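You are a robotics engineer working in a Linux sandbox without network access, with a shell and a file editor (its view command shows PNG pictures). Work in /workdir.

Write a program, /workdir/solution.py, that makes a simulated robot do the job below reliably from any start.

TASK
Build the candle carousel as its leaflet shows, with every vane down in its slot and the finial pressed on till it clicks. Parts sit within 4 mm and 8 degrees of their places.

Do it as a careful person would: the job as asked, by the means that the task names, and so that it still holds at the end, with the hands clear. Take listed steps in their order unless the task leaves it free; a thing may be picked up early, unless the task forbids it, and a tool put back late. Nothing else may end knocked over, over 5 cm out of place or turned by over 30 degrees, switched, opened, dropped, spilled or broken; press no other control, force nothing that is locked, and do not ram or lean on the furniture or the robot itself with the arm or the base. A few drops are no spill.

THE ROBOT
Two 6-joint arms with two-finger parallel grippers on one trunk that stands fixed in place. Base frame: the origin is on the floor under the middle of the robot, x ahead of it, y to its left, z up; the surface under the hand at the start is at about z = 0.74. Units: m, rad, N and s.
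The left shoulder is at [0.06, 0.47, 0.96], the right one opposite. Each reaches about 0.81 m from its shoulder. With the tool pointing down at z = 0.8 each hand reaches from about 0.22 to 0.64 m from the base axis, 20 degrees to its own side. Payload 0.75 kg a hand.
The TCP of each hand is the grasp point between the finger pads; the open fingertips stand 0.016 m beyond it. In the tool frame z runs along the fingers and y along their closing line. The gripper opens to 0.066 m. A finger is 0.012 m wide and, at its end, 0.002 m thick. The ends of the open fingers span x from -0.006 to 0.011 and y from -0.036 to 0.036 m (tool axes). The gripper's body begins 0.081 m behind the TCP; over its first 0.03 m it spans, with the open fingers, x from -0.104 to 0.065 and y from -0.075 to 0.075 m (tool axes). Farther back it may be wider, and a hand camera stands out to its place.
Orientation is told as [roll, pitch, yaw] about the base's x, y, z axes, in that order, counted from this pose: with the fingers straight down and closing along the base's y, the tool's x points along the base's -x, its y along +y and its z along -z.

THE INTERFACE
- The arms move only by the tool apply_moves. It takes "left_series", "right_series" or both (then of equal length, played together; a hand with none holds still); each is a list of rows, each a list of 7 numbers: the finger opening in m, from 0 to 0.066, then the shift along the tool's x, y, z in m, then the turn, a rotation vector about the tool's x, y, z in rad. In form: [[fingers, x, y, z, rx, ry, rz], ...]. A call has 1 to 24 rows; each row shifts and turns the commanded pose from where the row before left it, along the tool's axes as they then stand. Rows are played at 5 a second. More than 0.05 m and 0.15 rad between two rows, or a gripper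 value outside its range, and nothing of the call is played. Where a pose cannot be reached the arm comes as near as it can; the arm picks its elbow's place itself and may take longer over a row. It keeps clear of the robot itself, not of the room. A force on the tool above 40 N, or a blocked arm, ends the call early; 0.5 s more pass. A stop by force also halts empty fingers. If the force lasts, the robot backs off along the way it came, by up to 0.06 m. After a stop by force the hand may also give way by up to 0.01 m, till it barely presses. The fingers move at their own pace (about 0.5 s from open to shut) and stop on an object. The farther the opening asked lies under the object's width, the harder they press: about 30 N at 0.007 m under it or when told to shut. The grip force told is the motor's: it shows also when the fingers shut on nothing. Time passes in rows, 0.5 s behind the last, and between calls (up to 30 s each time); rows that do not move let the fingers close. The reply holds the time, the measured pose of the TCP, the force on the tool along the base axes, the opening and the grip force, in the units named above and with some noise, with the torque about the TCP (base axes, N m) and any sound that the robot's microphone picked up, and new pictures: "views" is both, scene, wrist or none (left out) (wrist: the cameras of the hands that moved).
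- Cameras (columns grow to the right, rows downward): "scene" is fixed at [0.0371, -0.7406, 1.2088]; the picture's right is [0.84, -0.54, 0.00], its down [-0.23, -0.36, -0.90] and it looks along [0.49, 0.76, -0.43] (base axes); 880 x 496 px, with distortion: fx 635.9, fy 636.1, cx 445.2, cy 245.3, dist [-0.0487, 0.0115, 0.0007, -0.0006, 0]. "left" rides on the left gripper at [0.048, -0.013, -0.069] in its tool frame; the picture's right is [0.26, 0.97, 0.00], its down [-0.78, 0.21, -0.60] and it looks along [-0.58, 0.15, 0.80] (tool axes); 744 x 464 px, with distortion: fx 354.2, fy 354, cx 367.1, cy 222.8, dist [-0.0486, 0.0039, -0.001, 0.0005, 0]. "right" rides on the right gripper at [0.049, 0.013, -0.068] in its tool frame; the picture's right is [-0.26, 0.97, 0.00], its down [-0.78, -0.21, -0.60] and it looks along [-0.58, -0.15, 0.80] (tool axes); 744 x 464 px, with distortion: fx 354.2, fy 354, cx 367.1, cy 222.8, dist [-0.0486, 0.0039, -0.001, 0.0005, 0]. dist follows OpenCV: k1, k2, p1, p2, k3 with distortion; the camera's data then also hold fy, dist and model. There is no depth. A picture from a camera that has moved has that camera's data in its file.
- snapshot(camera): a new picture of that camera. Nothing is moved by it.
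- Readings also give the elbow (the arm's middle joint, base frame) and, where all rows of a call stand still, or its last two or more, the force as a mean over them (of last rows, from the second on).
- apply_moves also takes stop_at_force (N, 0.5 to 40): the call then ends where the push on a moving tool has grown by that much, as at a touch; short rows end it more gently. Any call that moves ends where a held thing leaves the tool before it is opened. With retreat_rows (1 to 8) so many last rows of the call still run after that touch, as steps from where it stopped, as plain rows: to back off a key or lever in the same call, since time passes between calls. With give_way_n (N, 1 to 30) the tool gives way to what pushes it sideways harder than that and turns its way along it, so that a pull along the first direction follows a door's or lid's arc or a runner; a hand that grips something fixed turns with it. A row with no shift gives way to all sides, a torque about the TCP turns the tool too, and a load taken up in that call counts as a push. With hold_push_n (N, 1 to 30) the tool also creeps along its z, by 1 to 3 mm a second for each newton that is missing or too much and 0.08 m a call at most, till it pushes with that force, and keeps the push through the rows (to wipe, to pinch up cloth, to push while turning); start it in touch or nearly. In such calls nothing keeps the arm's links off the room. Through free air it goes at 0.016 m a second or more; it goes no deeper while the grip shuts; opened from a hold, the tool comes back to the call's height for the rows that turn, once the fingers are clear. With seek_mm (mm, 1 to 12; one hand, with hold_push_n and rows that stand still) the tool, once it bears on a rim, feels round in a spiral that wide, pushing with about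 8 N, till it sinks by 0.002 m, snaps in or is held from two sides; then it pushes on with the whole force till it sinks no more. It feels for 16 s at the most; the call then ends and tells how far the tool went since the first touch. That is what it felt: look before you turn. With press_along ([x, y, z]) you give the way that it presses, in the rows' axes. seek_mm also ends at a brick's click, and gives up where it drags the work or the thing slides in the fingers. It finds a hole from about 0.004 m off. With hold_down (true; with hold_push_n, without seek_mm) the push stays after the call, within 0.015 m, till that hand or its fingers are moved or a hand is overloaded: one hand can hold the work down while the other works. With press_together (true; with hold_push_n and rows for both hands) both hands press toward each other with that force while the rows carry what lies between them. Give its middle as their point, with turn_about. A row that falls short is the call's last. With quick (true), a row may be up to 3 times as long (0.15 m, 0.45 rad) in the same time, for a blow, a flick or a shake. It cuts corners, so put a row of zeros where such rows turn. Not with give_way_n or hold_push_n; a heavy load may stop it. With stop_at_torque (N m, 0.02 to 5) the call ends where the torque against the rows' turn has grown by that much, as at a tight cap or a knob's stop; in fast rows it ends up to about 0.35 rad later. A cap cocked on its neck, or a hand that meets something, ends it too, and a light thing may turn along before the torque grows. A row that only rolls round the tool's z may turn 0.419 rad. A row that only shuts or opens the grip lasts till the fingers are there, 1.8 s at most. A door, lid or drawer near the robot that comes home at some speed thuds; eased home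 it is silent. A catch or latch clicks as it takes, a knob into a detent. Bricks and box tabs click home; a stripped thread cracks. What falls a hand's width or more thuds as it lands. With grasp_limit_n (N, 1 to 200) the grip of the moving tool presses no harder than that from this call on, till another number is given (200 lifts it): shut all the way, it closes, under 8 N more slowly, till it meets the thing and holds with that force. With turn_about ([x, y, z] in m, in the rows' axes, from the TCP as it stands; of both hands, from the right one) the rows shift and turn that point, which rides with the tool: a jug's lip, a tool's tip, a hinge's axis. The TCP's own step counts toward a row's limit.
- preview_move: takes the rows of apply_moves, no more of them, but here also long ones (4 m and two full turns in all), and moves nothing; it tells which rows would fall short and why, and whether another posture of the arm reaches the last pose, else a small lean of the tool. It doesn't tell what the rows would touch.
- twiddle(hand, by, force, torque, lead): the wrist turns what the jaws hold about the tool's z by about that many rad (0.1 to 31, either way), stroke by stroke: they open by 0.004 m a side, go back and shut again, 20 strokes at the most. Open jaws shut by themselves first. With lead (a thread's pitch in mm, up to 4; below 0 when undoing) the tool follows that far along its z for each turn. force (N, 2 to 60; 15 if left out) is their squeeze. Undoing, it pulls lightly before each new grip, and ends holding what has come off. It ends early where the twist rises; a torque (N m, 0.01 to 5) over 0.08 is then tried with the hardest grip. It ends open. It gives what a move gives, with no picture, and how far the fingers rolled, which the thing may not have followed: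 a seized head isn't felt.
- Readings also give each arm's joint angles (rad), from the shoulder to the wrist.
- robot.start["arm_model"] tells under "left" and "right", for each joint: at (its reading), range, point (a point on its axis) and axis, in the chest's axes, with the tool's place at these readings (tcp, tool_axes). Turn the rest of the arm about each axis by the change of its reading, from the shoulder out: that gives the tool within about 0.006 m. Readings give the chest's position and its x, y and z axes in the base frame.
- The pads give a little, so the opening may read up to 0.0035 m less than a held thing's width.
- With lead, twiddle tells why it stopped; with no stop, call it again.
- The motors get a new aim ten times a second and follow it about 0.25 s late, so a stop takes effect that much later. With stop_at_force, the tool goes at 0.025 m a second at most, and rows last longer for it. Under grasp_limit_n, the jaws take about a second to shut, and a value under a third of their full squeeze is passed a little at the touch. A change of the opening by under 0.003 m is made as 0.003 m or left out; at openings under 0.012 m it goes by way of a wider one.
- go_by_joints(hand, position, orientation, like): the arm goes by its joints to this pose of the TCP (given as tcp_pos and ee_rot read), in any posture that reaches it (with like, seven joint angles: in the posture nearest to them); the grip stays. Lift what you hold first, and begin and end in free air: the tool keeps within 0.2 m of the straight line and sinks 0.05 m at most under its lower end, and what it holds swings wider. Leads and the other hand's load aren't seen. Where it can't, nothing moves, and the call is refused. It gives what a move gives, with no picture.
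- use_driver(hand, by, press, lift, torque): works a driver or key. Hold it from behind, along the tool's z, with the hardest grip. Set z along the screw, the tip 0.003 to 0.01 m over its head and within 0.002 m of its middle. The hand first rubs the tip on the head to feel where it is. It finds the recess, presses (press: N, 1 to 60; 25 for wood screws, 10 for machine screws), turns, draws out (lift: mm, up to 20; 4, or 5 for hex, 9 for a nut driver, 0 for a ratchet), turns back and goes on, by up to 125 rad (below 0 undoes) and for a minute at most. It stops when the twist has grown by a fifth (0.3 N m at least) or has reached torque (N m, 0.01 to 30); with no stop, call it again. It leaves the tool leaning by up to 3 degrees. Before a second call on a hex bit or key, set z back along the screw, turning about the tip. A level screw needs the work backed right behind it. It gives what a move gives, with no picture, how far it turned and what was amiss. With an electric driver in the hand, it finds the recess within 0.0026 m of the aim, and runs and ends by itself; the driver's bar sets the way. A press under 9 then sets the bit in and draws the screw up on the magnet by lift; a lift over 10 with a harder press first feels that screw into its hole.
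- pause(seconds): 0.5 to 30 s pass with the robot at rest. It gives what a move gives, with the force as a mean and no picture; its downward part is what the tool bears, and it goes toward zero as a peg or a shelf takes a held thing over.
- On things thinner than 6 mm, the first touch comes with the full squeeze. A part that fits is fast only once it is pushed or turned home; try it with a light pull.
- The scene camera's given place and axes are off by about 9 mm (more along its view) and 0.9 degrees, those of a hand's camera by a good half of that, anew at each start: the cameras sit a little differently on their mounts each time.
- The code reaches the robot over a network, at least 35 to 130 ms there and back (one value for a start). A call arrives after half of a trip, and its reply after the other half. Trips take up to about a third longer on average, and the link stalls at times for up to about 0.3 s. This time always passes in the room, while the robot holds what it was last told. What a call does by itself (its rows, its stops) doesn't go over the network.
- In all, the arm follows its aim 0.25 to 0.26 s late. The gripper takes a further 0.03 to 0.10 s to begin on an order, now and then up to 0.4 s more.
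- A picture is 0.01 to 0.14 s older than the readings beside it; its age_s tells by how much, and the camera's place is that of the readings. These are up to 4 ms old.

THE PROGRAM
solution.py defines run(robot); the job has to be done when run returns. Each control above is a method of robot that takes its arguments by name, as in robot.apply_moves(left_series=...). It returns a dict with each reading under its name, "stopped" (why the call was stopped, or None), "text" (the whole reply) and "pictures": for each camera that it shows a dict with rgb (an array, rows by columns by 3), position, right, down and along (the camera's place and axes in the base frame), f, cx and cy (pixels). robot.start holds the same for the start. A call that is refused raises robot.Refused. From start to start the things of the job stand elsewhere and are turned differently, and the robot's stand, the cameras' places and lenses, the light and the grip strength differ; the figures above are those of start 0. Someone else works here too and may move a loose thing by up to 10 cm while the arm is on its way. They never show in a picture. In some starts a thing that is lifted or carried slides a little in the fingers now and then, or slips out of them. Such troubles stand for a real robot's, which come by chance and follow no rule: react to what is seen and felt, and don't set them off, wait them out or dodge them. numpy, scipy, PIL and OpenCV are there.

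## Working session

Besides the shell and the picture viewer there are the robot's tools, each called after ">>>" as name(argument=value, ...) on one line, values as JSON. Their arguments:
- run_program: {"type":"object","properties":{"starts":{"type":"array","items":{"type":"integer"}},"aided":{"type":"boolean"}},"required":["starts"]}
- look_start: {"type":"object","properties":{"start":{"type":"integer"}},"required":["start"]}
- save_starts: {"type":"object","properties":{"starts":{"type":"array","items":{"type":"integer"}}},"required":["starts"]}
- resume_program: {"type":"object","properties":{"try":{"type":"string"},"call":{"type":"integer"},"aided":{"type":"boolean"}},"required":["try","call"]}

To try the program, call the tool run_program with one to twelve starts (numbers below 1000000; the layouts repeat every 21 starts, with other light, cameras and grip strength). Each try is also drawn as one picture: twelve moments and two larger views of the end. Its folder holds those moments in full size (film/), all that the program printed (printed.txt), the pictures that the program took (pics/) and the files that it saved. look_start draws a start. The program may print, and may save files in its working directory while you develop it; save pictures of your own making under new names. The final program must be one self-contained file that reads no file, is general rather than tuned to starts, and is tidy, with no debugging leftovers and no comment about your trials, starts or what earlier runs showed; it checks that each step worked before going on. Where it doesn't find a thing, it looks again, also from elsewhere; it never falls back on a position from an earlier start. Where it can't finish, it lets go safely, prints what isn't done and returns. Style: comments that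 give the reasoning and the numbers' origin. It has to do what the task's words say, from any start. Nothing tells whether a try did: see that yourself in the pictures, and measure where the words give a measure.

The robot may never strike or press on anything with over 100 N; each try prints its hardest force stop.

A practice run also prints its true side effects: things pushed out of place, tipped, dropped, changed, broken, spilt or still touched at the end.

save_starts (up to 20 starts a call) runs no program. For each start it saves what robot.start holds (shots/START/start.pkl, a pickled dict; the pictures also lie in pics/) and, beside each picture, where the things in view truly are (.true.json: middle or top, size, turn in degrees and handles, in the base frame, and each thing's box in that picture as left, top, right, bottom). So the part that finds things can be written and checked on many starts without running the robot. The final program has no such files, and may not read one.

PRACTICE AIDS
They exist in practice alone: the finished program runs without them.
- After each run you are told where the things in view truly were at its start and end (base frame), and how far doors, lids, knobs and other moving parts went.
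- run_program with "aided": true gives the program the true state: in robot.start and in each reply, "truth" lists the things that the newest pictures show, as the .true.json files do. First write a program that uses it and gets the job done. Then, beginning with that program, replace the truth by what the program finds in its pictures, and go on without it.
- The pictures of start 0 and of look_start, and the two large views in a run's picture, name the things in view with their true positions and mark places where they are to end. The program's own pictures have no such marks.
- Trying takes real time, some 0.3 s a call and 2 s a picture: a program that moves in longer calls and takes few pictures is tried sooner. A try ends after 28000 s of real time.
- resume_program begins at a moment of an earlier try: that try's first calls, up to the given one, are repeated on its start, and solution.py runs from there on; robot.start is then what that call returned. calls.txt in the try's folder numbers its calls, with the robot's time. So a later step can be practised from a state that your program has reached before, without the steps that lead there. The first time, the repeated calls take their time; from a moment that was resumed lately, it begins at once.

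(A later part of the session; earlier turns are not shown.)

View /workdir/v/a.png

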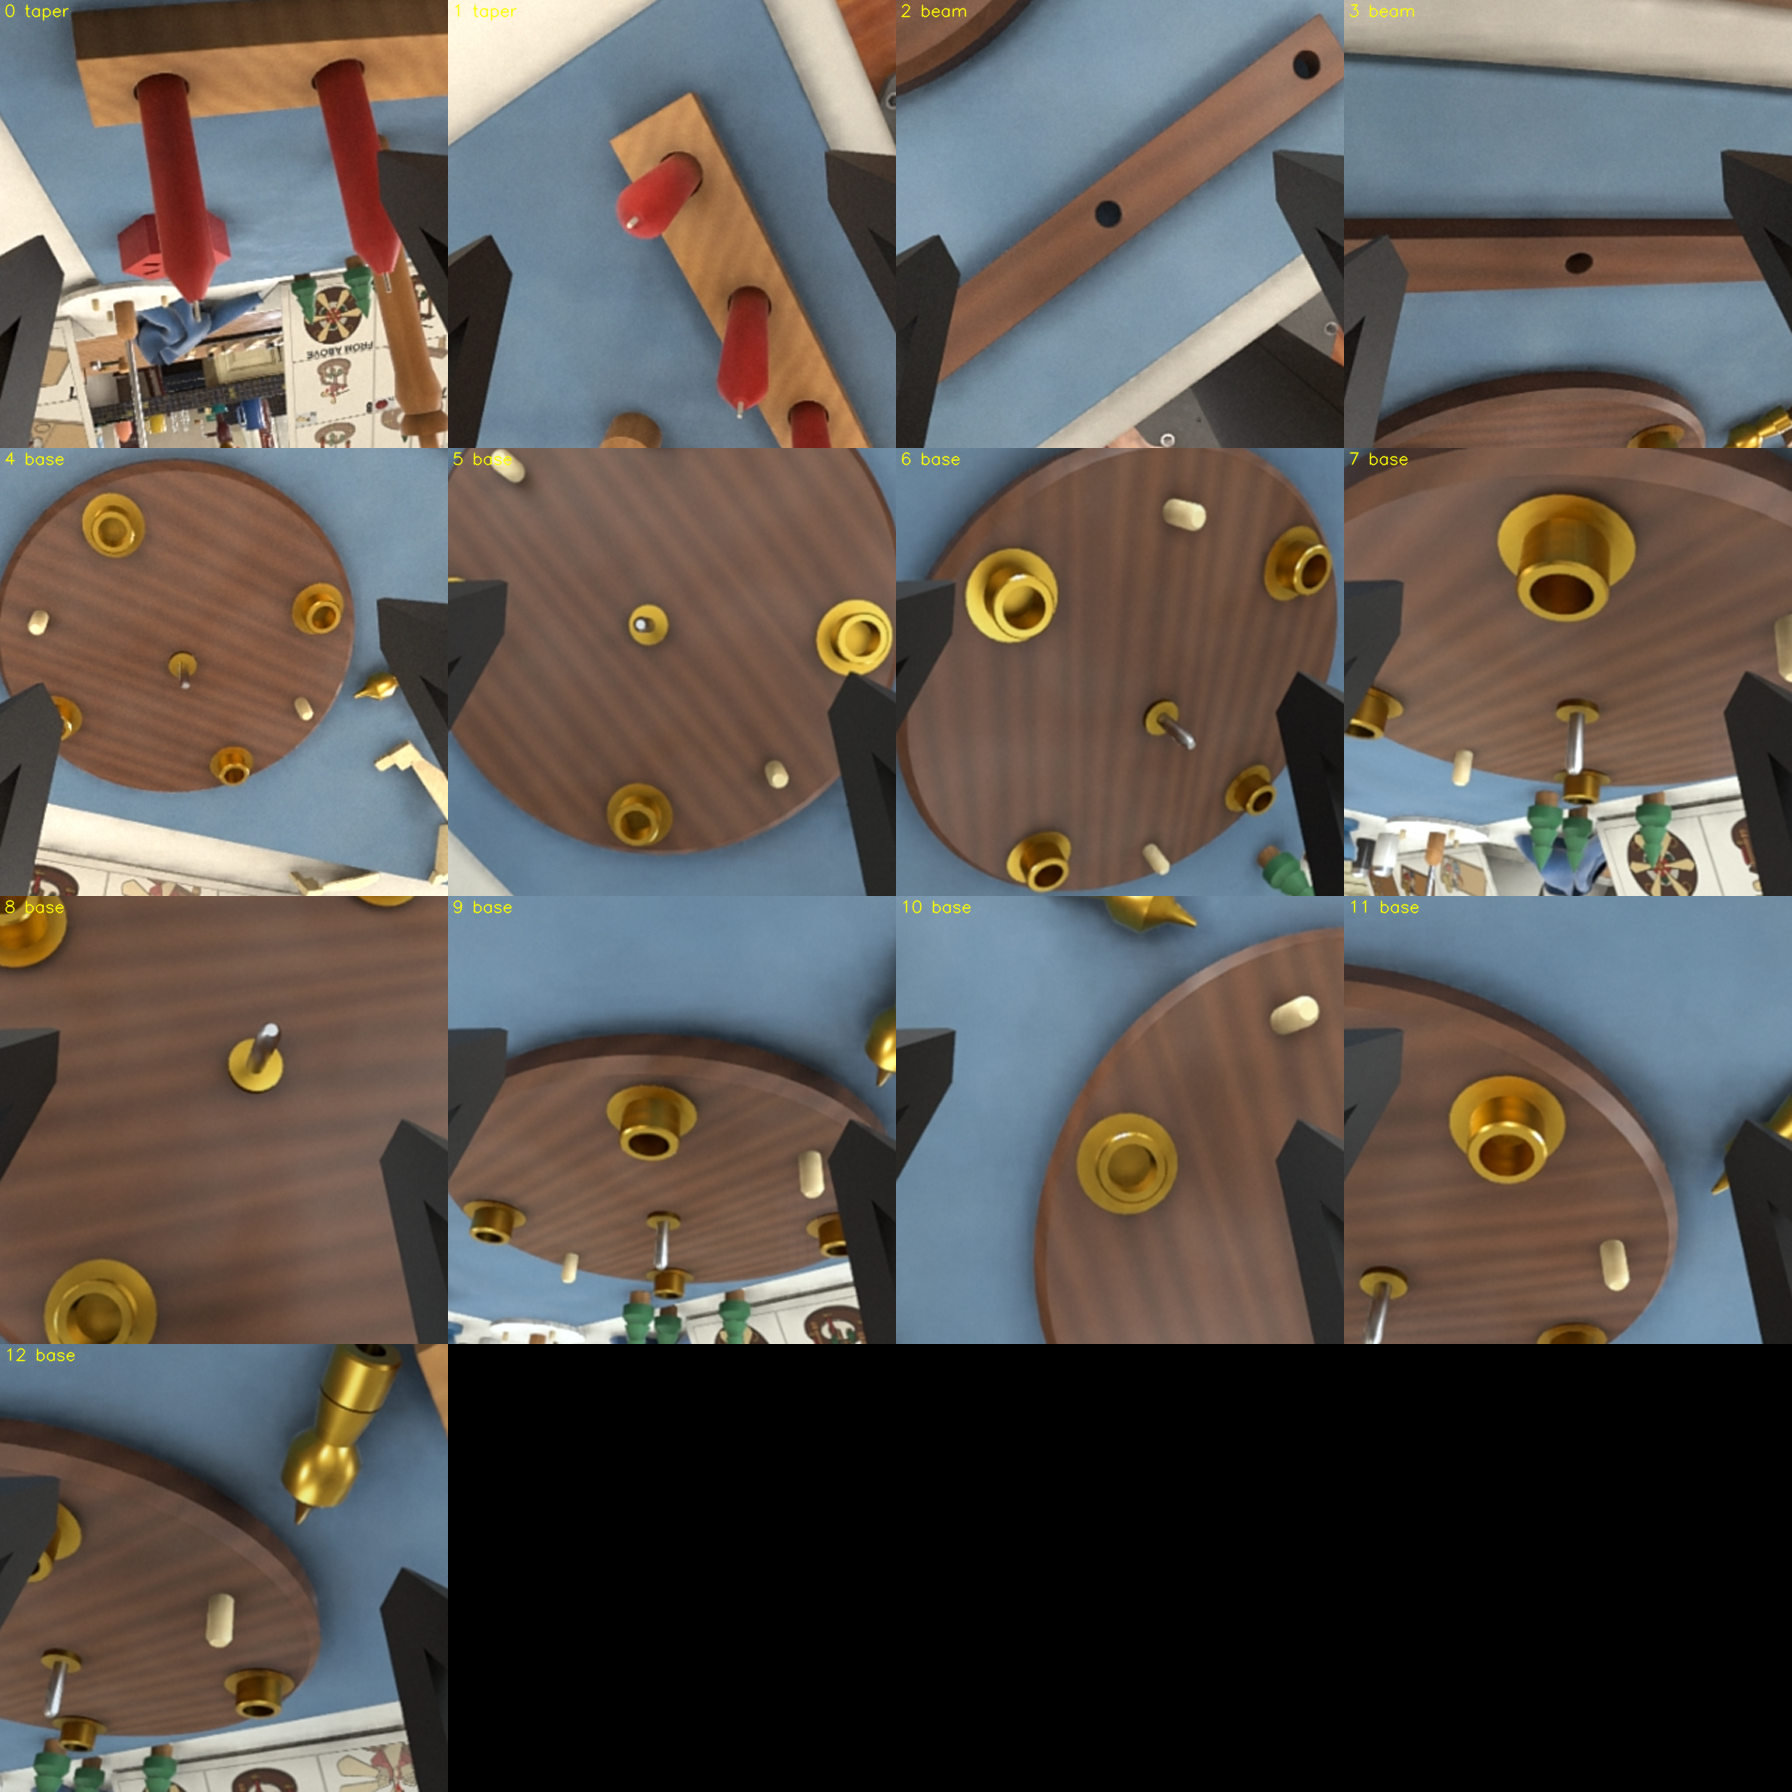

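View /workdir/v/b.png

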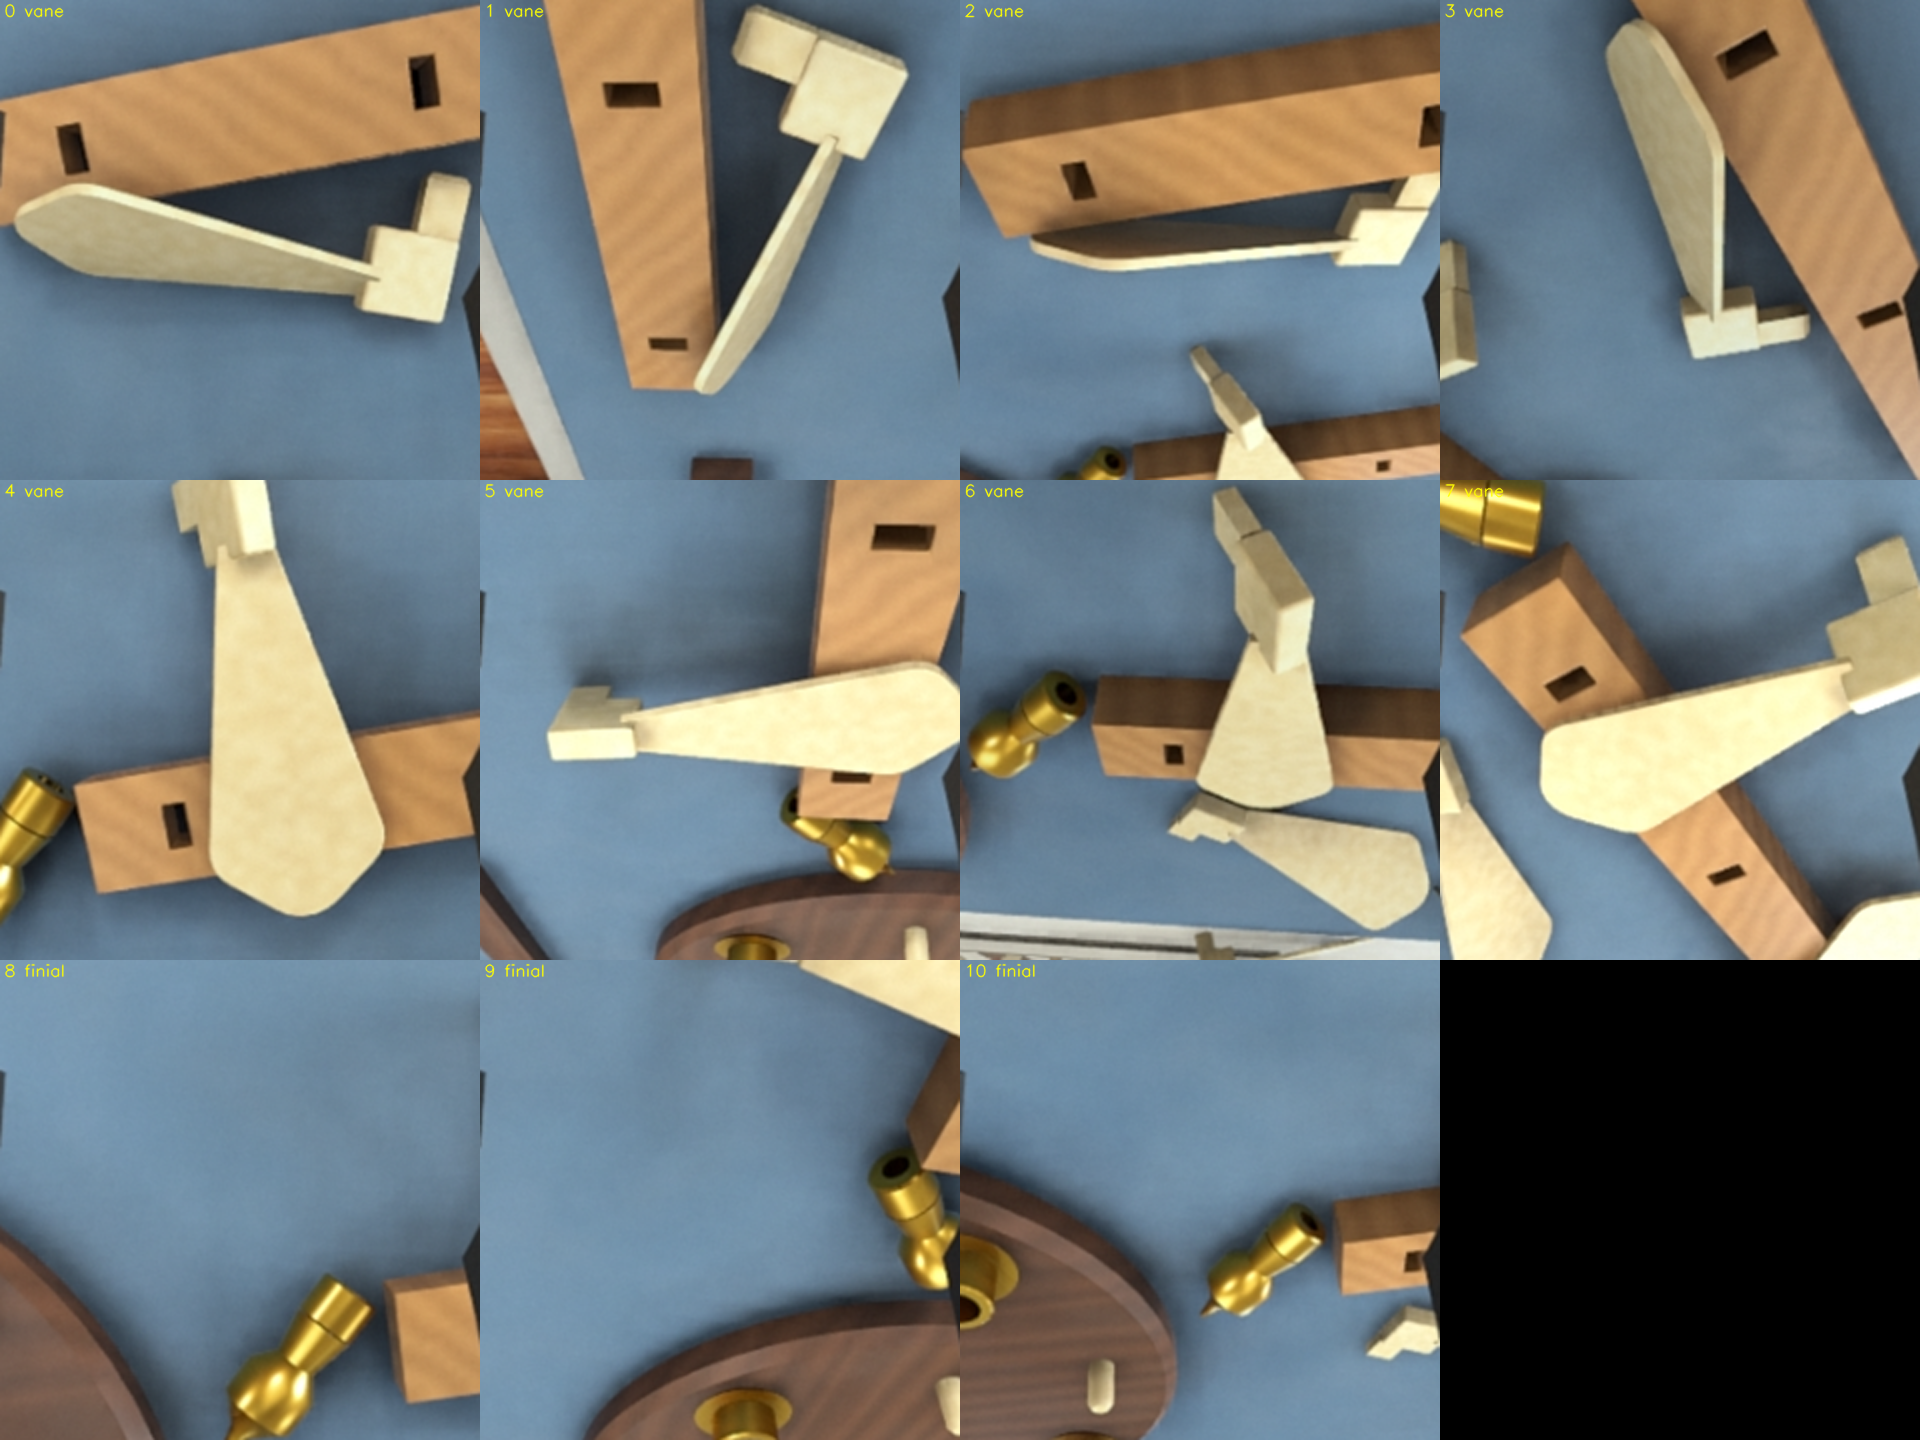

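```bash
cd /workdir; ls; ls dev runs v; cat /tmp/ba7.txt; wc -l dev/*.py
```

```text
dev
pics
runs
shots
solution.py
src
start0
v
dev:
__pycache__
ba.py
crops.py
drv.py
fitkin.py
kin.py
sheet.py
showlog.py

runs:
003_start0
004_start0
004_start1
004_start2
004_start3
005_start2
006_start2
006_start7
006_start9
007_start10
007_start2

v:
a.png
b.png
scenes0.png
scenes12.png
scenes18.png
scenes6.png
007_start2 1831 9989 [292 450 556 192 540 469 225 380 127   0 221   7 114   0 164 302  50 245
  76 260 214 184   0   0  87 268 531 369  91 276 337 376 124  33 129 255
   0 275   0 121 356  35  46 229   7  36  38 396  25   7 101 373]
007_start10 1852 10050 [281 303 450 224 562 447 167 437 162   0 123   0 163   0 370 293  92 308
  52 295 274 272   1   0  76 334 448 291  92 303 282 448 128  46 156 251
  16 290   0 130 306  18  99 210   3  23 111 244   5  11 128 325]
   85 dev/ba.py
    5 dev/crops.py
   94 dev/drv.py
   31 dev/fitkin.py
   37 dev/kin.py
   12 dev/sheet.py
    7 dev/showlog.py
  271 total
```

```bash
cd /workdir; cat dev/kin.py dev/drv.py
```

```text
import numpy as np
from scipy.spatial.transform import Rotation as Rot
DOWN=np.diag([-1.,1,-1])
def Rx(a): c,s=np.cos(a),np.sin(a); return np.array([[1,0,0],[0,c,-s],[0,s,c]])
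def Ry(a): c,s=np.cos(a),np.sin(a); return np.array([[c,0,s],[0,1,0],[-s,0,c]])
def Rz(a): c,s=np.cos(a),np.sin(a); return np.array([[c,-s,0],[s,c,0],[0,0,1]])
def pose(R=np.eye(3),p=(0,0,0)):
    T=np.eye(4);T[:3,:3]=R;T[:3,3]=p;return T
def rot_of(rpy): return Rot.from_euler('xyz',rpy).as_matrix()@DOWN
def read(r,h): return pose(rot_of(r[h+'_ee_rot']),r[h+'_tcp_pos'])
SH={'left':np.array([0.06,0.47,0.96]),'right':np.array([0.06,-0.47,0.96])}
SG={'left':np.array([-1,1,1,-1,1,-1.]),'right':np.ones(6)}
def joints(r,h): return np.delete(np.array(r[h+'_joint angles']),2)*SG[h]
LU=np.hypot(.3,.05955);AU=np.arctan2(.05955,.3);LF=.3;LT=.1997
def fk(q,h):
    R=Rz(q[0])@Ry(q[1]);p=SH[h]+R@[.05955,0,.3]
    R=R@Ry(q[2]);p=p+R@[0,0,LF]
    R=R@Rz(q[3])@Ry(q[4])@Rz(q[5])
    return pose(R,p+R[:,2]*LT)
def ik(T,h):
    w=T[:3,3]-LT*T[:3,2]-SH[h]
    q0=np.arctan2(w[1],w[0]);r=np.hypot(w[0],w[1]);d=np.hypot(r,w[2])
    c=(d*d-LU*LU-LF*LF)/(2*LU*LF)
    if abs(c)>1: return None
    e=np.arccos(c);q2=e+AU
    q1=np.arctan2(r,w[2])-np.arctan2(LF*np.sin(e),LU+LF*np.cos(e))-AU
    M=(Rz(q0)@Ry(q1+q2)).T@T[:3,:3]
    q4=np.arccos(np.clip(M[2,2],-1,1));q3=np.arctan2(M[1,2],M[0,2]);q5=np.arctan2(M[2,1],-M[2,0])
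    return np.array([q0,q1,q2,q3,q4,q5])
def jac(q,h):
    T=fk(q,h);J=np.zeros((6,6))
    for j in range(6):
        d=q.copy();d[j]+=1e-6;X=fk(d,h)
        J[:3,j]=(X[:3,3]-T[:3,3])/1e-6;J[3:,j]=Rot.from_matrix(X[:3,:3]@T[:3,:3].T).as_rotvec()/1e-6
    return J
def cam_pose(p):
    R=np.c_[p['right'],p['down'],p['along']];u,_,v=np.linalg.svd(R);return pose(u@v,p['position'])
import pickle,time
from kin import *
class Drv:
    def __init__(s,robot):
        s.robot=robot;s.r=robot.start;s.cmd={h:read(s.r,h) for h in SH};s.g={h:.066 for h in SH};s.log=[];s.note(s.r,'start')
    def note(s,r,tag):
        s.r=r;s.log.append(dict(tag=tag,wall=time.time(),cmd={h:s.cmd[h].copy() for h in SH},r={k:v for k,v in r.items() if k not in r.get('pictures',{})}))
    def save(s): pickle.dump(s.log,open('log.pkl','wb'))
    def rows(s,h,Ts,g):
        out=[]
        for T in Ts:
            d=np.linalg.inv(s.cmd[h])@T
            out.append([float(g)]+[float(x) for x in d[:3,3]]+[float(x) for x in Rot.from_matrix(d[:3,:3]).as_rotvec()]);s.cmd[h]=T.copy()
        return out
    def line(s,A,B,step=.03,ang=.12):
        rv=Rot.from_matrix(A[:3,:3].T@B[:3,:3]).as_rotvec();dp=B[:3,3]-A[:3,3]
        n=int(max(1,np.ceil(np.linalg.norm(dp)/step),np.ceil(np.linalg.norm(rv)/ang)))
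        return [pose(A[:3,:3]@Rot.from_rotvec(rv*k/n).as_matrix(),A[:3,3]+dp*k/n) for k in range(1,n+1)]
    def play(s,h,Ts,g=None,views='none',tag='',**kw):
        if g is not None:s.g[h]=g
        for i in range(0,len(Ts),24):
            last=i+24>=len(Ts)
            r=s.robot.apply_moves(**{h+'_series':s.rows(h,Ts[i:i+24],s.g[h])},views=views if last else 'none',**kw)
            s.note(r,tag)
            if r['stopped'] or 'reach' in r['text']: print('!!',tag,r['stopped'],[l for l in r['text'].split('\n') if 'reach' in l])
        return r
    def go(s,h,T,g=None,views='none',tag='',still=1,step=.03,**kw):
        Ts=s.line(s.cmd[h],T,step)
        for X in Ts:
            q=ik(X,h)
            if q is None or q[2]<.35: print('unreachable',tag,X[:3,3]);return None
        return s.play(h,Ts+[T]*still,g,views,tag,**kw)
def aim(h,p,tilt,roll=0.,az=None):
    p=np.array(p,float)
    if az is None: az=np.arctan2(*(p-SH[h])[1::-1])
    return pose(Rz(az)@Ry(-tilt)@DOWN@Rz(roll),p)
CAM={'left':pose(Rot.from_rotvec([-0.5438,-0.4180,1.2640]).as_matrix(),[.0477,-.0125,-.0694]),'right':pose(Rot.from_rotvec([-0.4489,-0.5817,1.7597]).as_matrix(),[.0477,.0125,-.0694])}
def look(h,target,dist,R,up=.15):
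    C=CAM[h];ray=C[:3,:3]@np.array([0,-up,1.]);ray/=np.linalg.norm(ray)
    return pose(R,np.array(target)-R@(C[:3,3]+dist*ray))
def orient(az,tilt,roll=0.): return Rz(az)@Ry(-tilt)@DOWN@Rz(roll)
def gpts(g=.066):
    P=[]
    for t in np.linspace(0,1,9):
        z=.016-.097*t
        for x in np.linspace(-.006-.026*t,.011+.03*t,3):
            for y in (g/2+.004*t,g/2+.003+.03*t): P+=[(x,y,z),(x,-y,z)]
    for x in(-.035,0,.035):
        for y in np.linspace(-.075,.075,7):
            for z in(-.081,-.111):P.append((x,y,z))
    for x in(-.104,-.08,-.06):
        for y in(-.025,.025):
            for z in(-.085,-.13):P.append((x,y,z))
    for x in(.035,.065):
        for y in(-.025,0,.025):
            for z in(-.06,-.09):P.append((x,y,z))
    for x in(-.035,.035):
        for y in(-.035,.035):
            for z in(-.14,-.17,-.2,-.23):P.append((x,y,z))
    return np.array(P)
def clear(T,truth,bx):
    P=gpts()@T[:3,:3].T+T[:3,3];d=P[:,2].min()-.785
    d=min(d,(((bx+.19+(P[:,2]-.74)*.5)-P[:,0])*.87).min())
    for t in truth:
        if t['foot_top_z'][1]>.79:
            r=min(.015,t['size'][0]/2);d=min(d,np.maximum(np.hypot(*(P[:,:2]-t['centre'][:2]).T)-r,P[:,2]-t['foot_top_z'][1]).min())
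    return d
def okq(T,h):
    q=ik(T,h);return q is not None and q[2]>.45 and .2<q[4]<2.1 and abs(q[5])<3 and abs(q[3])<2.5 and q[1]<1.2
def jgo(d,h,T,**kw):
    a=ik(d.cmd[h],h);b=ik(T,h);n=int(np.ceil(max(np.abs(b-a).sum()/.12,np.linalg.norm(T[:3,3]-d.cmd[h][:3,3])/.03,1)))
    return d.play(h,[fk(a+(b-a)*k/n,h) for k in range(1,n+1)]+[T]*2,**kw)
def jclear(h,A,B,truth,bx):
    a=ik(A,h);b=ik(B,h);return min(clear(fk(a+(b-a)*t,h),truth,bx) for t in np.linspace(0,1,25))
def closeup(d,h,target,truth,bx,want,dist=.13,tag='cal'):
    """want = (azimuth of view direction, angle from vertical)"""
    w=np.array([np.cos(want[0])*np.sin(want[1]),np.sin(want[0])*np.sin(want[1]),-np.cos(want[1])]);C=[]
    for az in np.arange(-3.14,3.14,.2):
        for tilt in np.arange(0,1.3,.15):
            for roll in np.arange(-3.14,3.14,.35):
                R=orient(az,tilt,roll);v=R@CAM[h][:3,:3]@[0,-.15,1];a=np.arccos(min(1,v@w/np.linalg.norm(v)))
                if a<.4:
                    for dd in(0,.015,.03,.05,.08):C.append((a*2+dd*12+tilt*.1,R,dist+dd))
    C.sort(key=lambda c:c[0])
    for c,R,dd in C:
        T=look(h,target,dd,R)
        if okq(T,h) and clear(T,truth,bx)>.012:
            up=lambda X,k:pose(X[:3,:3],X[:3,3]+[0,0,k]+.35*k*np.r_[(SH[h]-X[:3,3])[:2],0]*2)
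            for k in(0,.04,.08,.13,.18):
                W=[d.cmd[h],up(d.cmd[h],k),up(T,k),T]
                if all(ik(X,h) is not None for X in W) and all(jclear(h,A,B,truth,bx)>.008 for A,B in zip(W,W[1:])):
                    if k:jgo(d,h,W[1]);jgo(d,h,W[2])
                    print('view',tag,target,want,round(c,2),dd);return jgo(d,h,T,views='wrist',tag=tag)
    print('no view',tag,target,want)
```

```bash
cd /workdir; cat dev/ba.py dev/fitkin.py dev/crops.py dev/sheet.py; cat solution.py
```

```text
import sys;sys.path.insert(0,'/workdir/dev')
from kin import *
import pickle,cv2,itertools
def norm(p,uv):
    K=np.array([[p['f'],0,p['cx']],[0,p['fy'],p['cy']],[0,0,1]])
    return cv2.undistortPoints(np.asarray(uv,float).reshape(-1,1,2),K,np.array(p['dist'])).reshape(-1,2)
def tracks(pics,masks,minm=15):
    sift=cv2.SIFT_create(contrastThreshold=.02);F=[]
    for p,m in zip(pics,masks):
        k,d=sift.detectAndCompute(cv2.cvtColor(p['rgb'],cv2.COLOR_RGB2GRAY),m)
        d=np.sqrt(d/d.sum(1,keepdims=True));F.append((norm(p,[x.pt for x in k]),d.astype(np.float32)))
    par={}
    def find(a):
        while par.setdefault(a,a)!=a: a=par[a]
        return a
    for i,j in itertools.combinations(range(len(pics)),2):
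        S=F[i][1]@F[j][1].T;b=S.argmax(1);s=np.partition(S,-2,axis=1)[:,-2:]
        ok=((2-2*s[:,1])<.6*(2-2*s[:,0]))&(S.argmax(0)[b]==np.arange(len(b)))
        a=np.nonzero(ok)[0];b=b[a]
        if len(a)<minm:continue
        E,inl=cv2.findEssentialMat(F[i][0][a],F[j][0][b],np.eye(3),cv2.RANSAC,.999,1./354)
        if E is None or E.shape!=(3,3) or inl.sum()<minm:continue
        _,R,t,_=cv2.recoverPose(E,F[i][0][a],F[j][0][b],np.eye(3),mask=inl.copy())
        Rp=cam_pose(pics[j])[:3,:3].T@cam_pose(pics[i])[:3,:3]
        if np.linalg.norm(Rot.from_matrix(R@Rp.T).as_rotvec())>.25: continue
        for x,y in zip(a[inl[:,0]>0],b[inl[:,0]>0]): par[find((i,x))]=find((j,y))
    G={}
    for a in list(par): G.setdefault(find(a),[]).append(a)
    obs=[];n=0
    for g in G.values():
        if len(g)>=3 and len({i for i,_ in g})==len(g):
            for i,x in g: obs.append((i,n,*F[i][0][x]))
            n+=1
    return np.array(obs),n
def skew(v):
    S=np.zeros(v.shape[:-1]+(3,3));S[...,0,1]=-v[...,2];S[...,0,2]=v[...,1];S[...,1,0]=v[...,2];S[...,1,2]=-v[...,0];S[...,2,0]=-v[...,1];S[...,2,1]=v[...,0];return S
def ba(T0,obs,n,sp=.008,sr=.06,its=40):
    T=T0.copy();ci=obs[:,0].astype(int);pi=obs[:,1].astype(int);uv=obs[:,2:];N=len(T)
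    d=np.einsum('nij,nj->ni',T[ci,:3,:3],np.c_[uv,np.ones(len(uv))]);d/=np.linalg.norm(d,axis=1,keepdims=True)
    M=np.eye(3)-d[:,:,None]*d[:,None];A=np.zeros((n,3,3));b=np.zeros((n,3));np.add.at(A,pi,M);np.add.at(b,pi,np.einsum('nij,nj->ni',M,T[ci,:3,3]))
    X0=np.zeros((n,3));np.add.at(X0,pi,T[ci,:3,3]+d*.4);X0/=np.bincount(pi)[:,None]
    X=np.linalg.solve(A+.01*np.eye(3),(b+.01*X0)[...,None])[...,0]
    for it in range(its):
        c=max(1.,30*.8**it)/354
        w=X[pi]-T[ci,:3,3];P=np.einsum('nji,nj->ni',T[ci,:3,:3],w);z=np.maximum(P[:,2],.03);r=P[:,:2]/z[:,None]-uv
        Jp=np.zeros((len(r),2,3));Jp[:,0,0]=Jp[:,1,1]=1/z;Jp[:,:,2]=-P[:,:2]/z[:,None]**2
        JX=Jp@T[ci,:3,:3].transpose(0,2,1);JC=np.concatenate([-JX,JX@skew(w)],2)
        W=(354/.4)**2/(1+(r**2).sum(1)/c**2)/(c*354)**2*(P[:,2]>.03)
        V=np.zeros((n,3,3));np.add.at(V,pi,W[:,None,None]*JX.transpose(0,2,1)@JX);V+=np.eye(3)*1e2
        gX=np.zeros((n,3));np.add.at(gX,pi,W[:,None]*np.einsum('nki,nk->ni',JX,r))
        U=np.zeros((N,6,6));np.add.at(U,ci,W[:,None,None]*JC.transpose(0,2,1)@JC)
        gC=np.zeros((N,6));np.add.at(gC,ci,W[:,None]*np.einsum('nki,nk->ni',JC,r))
        pw=np.r_[[sp**-2]*3,[sr**-2]*3];U+=np.diag(pw)
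        gC+=pw*np.c_[T[:,:3,3]-T0[:,:3,3],Rot.from_matrix(T[:,:3,:3]@T0[:,:3,:3].transpose(0,2,1)).as_rotvec()]
        B=np.zeros((n,N,6,3));B[pi,ci]=W[:,None,None]*JC.transpose(0,2,1)@JX;B=B.reshape(n,N*6,3)
        Vi=np.linalg.inv(V);BV=B@Vi
        S=-BV.transpose(1,0,2).reshape(N*6,-1)@B.transpose(1,0,2).reshape(N*6,-1).T
        for i in range(N):S[6*i:6*i+6,6*i:6*i+6]+=U[i]
        dC=-np.linalg.solve(S,gC.ravel()-np.einsum('nij,nj->i',BV,gX))
        X-=np.einsum('nij,nj->ni',Vi,gX+np.einsum('nij,i->nj',B,dC))
        dC=dC.reshape(N,6);T[:,:3,3]+=dC[:,:3];T[:,:3,:3]=Rot.from_rotvec(dC[:,3:]).as_matrix()@T[:,:3,:3]
    e=np.linalg.norm(r,axis=1)*354
    return T,X,e,np.bincount(ci[e<1.5],minlength=N)
def load(run,tags):
    L=pickle.load(open(f'/workdir/runs/{run}/log.pkl','rb'));out=[]
    for e in L:
        if e['tag'] in tags:
            for h,p in e['r'].get('pictures',{}).items():
                if h!='scene': out.append(dict(h=h,p=p,r=e['r'],cmd=e['cmd'][h],tag=e['tag']))
    return out
def fmasks(V):
    M={}
    for h in SH:
        I=[v['p']['rgb'].max(2) for v in V if v['h']==h]
        if I: M[h]=255-cv2.dilate(((np.percentile(I,70,axis=0)<85)*255).astype(np.uint8),np.ones((13,13)))
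    return [M[v['h']] for v in V]
if __name__=='__main__':
    np.set_printoptions(precision=1,suppress=True,linewidth=200)
    for run in sys.argv[1:]:
        V=load(run,('cal','start'));obs,n=tracks([v['p'] for v in V],fmasks(V))
        T0=np.array([cam_pose(v['p']) for v in V]);T,X,e,cnt=ba(T0,obs,n);print(run,n,len(obs),np.median(e),cnt)
        for v,t,c in zip(V,T,cnt): v['T']=t;v['n']=c;v['p']={k:x for k,x in v['p'].items() if k!='rgb'};v['r']={k:x for k,x in v['r'].items() if k!='pictures'}
        pickle.dump((V,X),open(f'/workdir/runs/{run}/ba.pkl','wb'))
        if run==sys.argv[1]:
          for v,t0 in zip(V,T0): print(v['h'],(v['T'][:3,3]-t0[:3,3])*1e3,np.degrees(Rot.from_matrix(v['T'][:3,:3]@t0[:3,:3].T).as_rotvec()),np.degrees(joints(v['r'],v['h'])))
import sys;sys.path.insert(0,'/workdir/dev')
from drv import *
from scipy.optimize import least_squares
np.set_printoptions(precision=2,suppress=True,linewidth=200)
def exp(x): return pose(Rot.from_rotvec(x[3:6]).as_matrix(),x[:3])
def grav(q,h):
    T=fk(q,h);J=jac(q,h)
    R=Ry(q[1]);e=R@[.06,0,.3];w=e+Ry(q[1]+q[2])@[0,0,.3];t=np.hypot(*(T[:2,3]-SH[h][:2]))
    c=T[:3,3]-.11*T[:3,2]-.02*T[:3,0]
    Jc=J[:3]+np.cross(J[3:].T,c-T[:3,3]).T
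    g=-Jc[2]*1.0
    g[1]+=.8*e[0]*.7+.8*(e[0]+w[0])/2;g[2]+=.8*(w[0]-e[0])/2
    return g
for run in sys.argv[1:]:
    V,X=pickle.load(open(f'runs/{run}/ba.pkl','rb'));V=[v for v in V if v['n']>50]
    for v in V:
        v['q']=ik(read(v['r'],v['h']),v['h']);v['qj']=joints(v['r'],v['h']);v['g']=grav(v['q'],v['h']);v['s']=np.tanh((ik(v['cmd'],v['h'])-v['q']-[0,-.012,0,0,-.005,0])/.002)
        v['qc']=ik(cam_pose(v['p'])@np.linalg.inv(np.linalg.inv(read(V[0]['r'],v['h']))@cam_pose([u for u in V if u['h']==v['h']][0]['p'])),v['h'])
    for name,use,key in (('he',[0,1,0,0],'q'),('off+he',[1,1,0,0],'q'),('+grav',[1,1,1,0],'q'),('+grav qj',[1,1,1,0],'qj'),('+grav qc',[1,1,1,0],'qc'),('+back',[1,1,1,1],'qc')):
        def res(x,raw=False):
            G=exp(x[:6]);out=[]
            for v in V:
                o=7+24*(v['h']=='left');p=x[o:o+24].reshape(4,6)*np.array(use)[:,None]
                M=fk(v[key]+p[0]+p[2]*v['g']+p[3]*v['s'],v['h'])@CAM[v['h']]@exp(p[1])
                T=v['T'].copy();T[:3,3]=(T[:3,3]-[.4,0,1])*(1+x[6]);T=G@T;T[:3,3]+=[.4,0,1]
                out.append(np.r_[(T[:3,3]-M[:3,3])*1e3,Rot.from_matrix(T[:3,:3]@M[:3,:3].T).as_rotvec()*1e3])
            out=np.array(out)
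            return out if raw else np.r_[(out/[.3,.3,.3,1,1,1]).ravel(),x/.05]
        s=least_squares(res,np.zeros(55),loss='soft_l1',f_scale=2);r=res(s.x,True)
        print(run,name,'rms mm,mrad',np.sqrt((r**2).mean(0)))
        if name in('+grav qc','+back'): print((s.x[:7]*1e3).round(1));print((s.x[7:].reshape(8,6)*1e3).round(1))
import sys;sys.path.insert(0,'/workdir/dev')
from ba import *
from sheet import sheet
run=sys.argv[1];V=load(run,sys.argv[2].split(','));w=int(sys.argv[3]);sc=float(sys.argv[4])
sheet([v['p']['rgb'][max(0,170-w):170+w,367-w:367+w,::-1] for v in V],int(sys.argv[5]),sc,labels=[f"{i} {v['tag']}" for i,v in enumerate(V)])
import sys,cv2,numpy as np
def sheet(ims,cols,scale=1.,out='/workdir/v/a.png',labels=None):
    ims=[cv2.imread(i) if isinstance(i,str) else i for i in ims]
    ims=[cv2.resize(i,None,fx=scale,fy=scale,interpolation=cv2.INTER_AREA if scale<1 else cv2.INTER_CUBIC) for i in ims]
    H=max(i.shape[0] for i in ims);W=max(i.shape[1] for i in ims);rows=-(-len(ims)//cols)
    m=np.zeros((rows*H,cols*W,3),np.uint8)
    for k,i in enumerate(ims):
        y,x=k//cols*H,k%cols*W;m[y:y+i.shape[0],x:x+i.shape[1]]=i
        if labels: cv2.putText(m,str(labels[k]),(x+4,y+16),0,.55,(0,255,255),1,cv2.LINE_AA)
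    cv2.imwrite(out,m)
if __name__=='__main__':
    f=sys.argv[3:];sheet(f,int(sys.argv[1]),float(sys.argv[2]),labels=[x.split('/')[-1][:-4] for x in f])
import sys;sys.path.insert(0,'/workdir/dev')
from drv import *
def run(robot):
    d=Drv(robot);t0=time.time();tr=robot.start['truth'];tr=tr['things'] if isinstance(tr,dict) else tr
    N=lambda n:[t for t in tr if n in t['name']]
    post=np.array(N('post')[0]['centre']);B=np.array([post[0]+.105,post[1]+.19,.76]);bx=B[0]
    d.go('left',aim('left',[.3,.35,1.05],0));d.go('right',aim('right',[.3,-.3,1.05],0))
    rng=np.random.default_rng(0)
    def cal(h):
        s=1 if h=='left' else -1
        for k in range(7):
            while True:
                T=aim(h,[rng.uniform(.28,.52),s*rng.uniform(-.05,.35),rng.uniform(.97,1.03)],rng.uniform(-.3,.6),rng.uniform(-1.5,1.5))
                T[:3,:3]=T[:3,:3]@Rx(rng.uniform(-.4,.4))
                if okq(T,h) and jclear(h,d.cmd[h],T,tr,bx)>.01:break
            jgo(d,h,T,views='wrist',tag='cal')
    h='right';cal(h);c=lambda n,k=0,dz=0:np.array(N(n)[k]['centre'])+[0,0,dz]
    for tag,p,W in (('hub',c('hub',0,.008),[(0,0),(.3,.9),(1.5,.6)]),('platter',c('platter',0,-.06),[(0,1.1),(1,.4)]),('shaft',c('platter',0,.07),[(0,1.5)]),
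        ('tree',c('tree',1),[(.3,1.25),(1.2,1.2)]),('post',c('post',1,.05),[(.4,1.57),(1,.5)]),('post',c('post',1,-.04),[(0.2,1.2)]),('post',c('post',1,0),[(0.2,1.4)]),('taper',c('taper',3,.01),[(.2,1.3),(0.5,.3)]),('beam',c('beam'),[(0,0),(.5,.7)])):
        for w in W: closeup(d,h,p,tr,bx,w,dist=.17 if tag=='beam' else .125,tag=tag)
    closeup(d,h,B,tr,bx,(.7,.5),dist=.3,tag='base')
    jgo(d,h,aim(h,[.3,-.3,1.08],0))
    h='left';cal(h)
    for tag,p,W,dist in (('base',B,[(0,0),(-.8,.7)],.22),('base',B+[0,0,.01],[(-.8,1.2),(-.8,.3)],.125),('base',B+[-.05,.06,.01],[(-.8,1.2),(-.8,.1),(0,.7)],.125),('base',B+[0,.08,.01],[(-.5,1.2)],.125)):
        for w in W: closeup(d,h,p,tr,bx,w,dist=dist,tag=tag)
    V=[np.array(t['centre']) for t in N('vane')]
    for p in V[1:3]:
        for w in((0,0),(-1.5,.9),(0,.9),(1.2,.7)): closeup(d,h,p,tr,bx,w,dist=.135,tag='vane')
    for w in((0,0),(-1.2,.8),(0,.8)): closeup(d,h,[bx-.07,B[1]+.115,.755],tr,bx,w,dist=.125,tag='finial')
    d.save();print('wall',t0,time.time()-t0,len(d.log))
```

```bash
cd /workdir; python dev/crops.py 007_start2 vane,finial 170 1.0 5; cp v/a.png v/b.png; python dev/crops.py 007_start2 hub,platter,shaft,tree,post,taper,beam 170 1.0 5
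```

```text
(no output)
```

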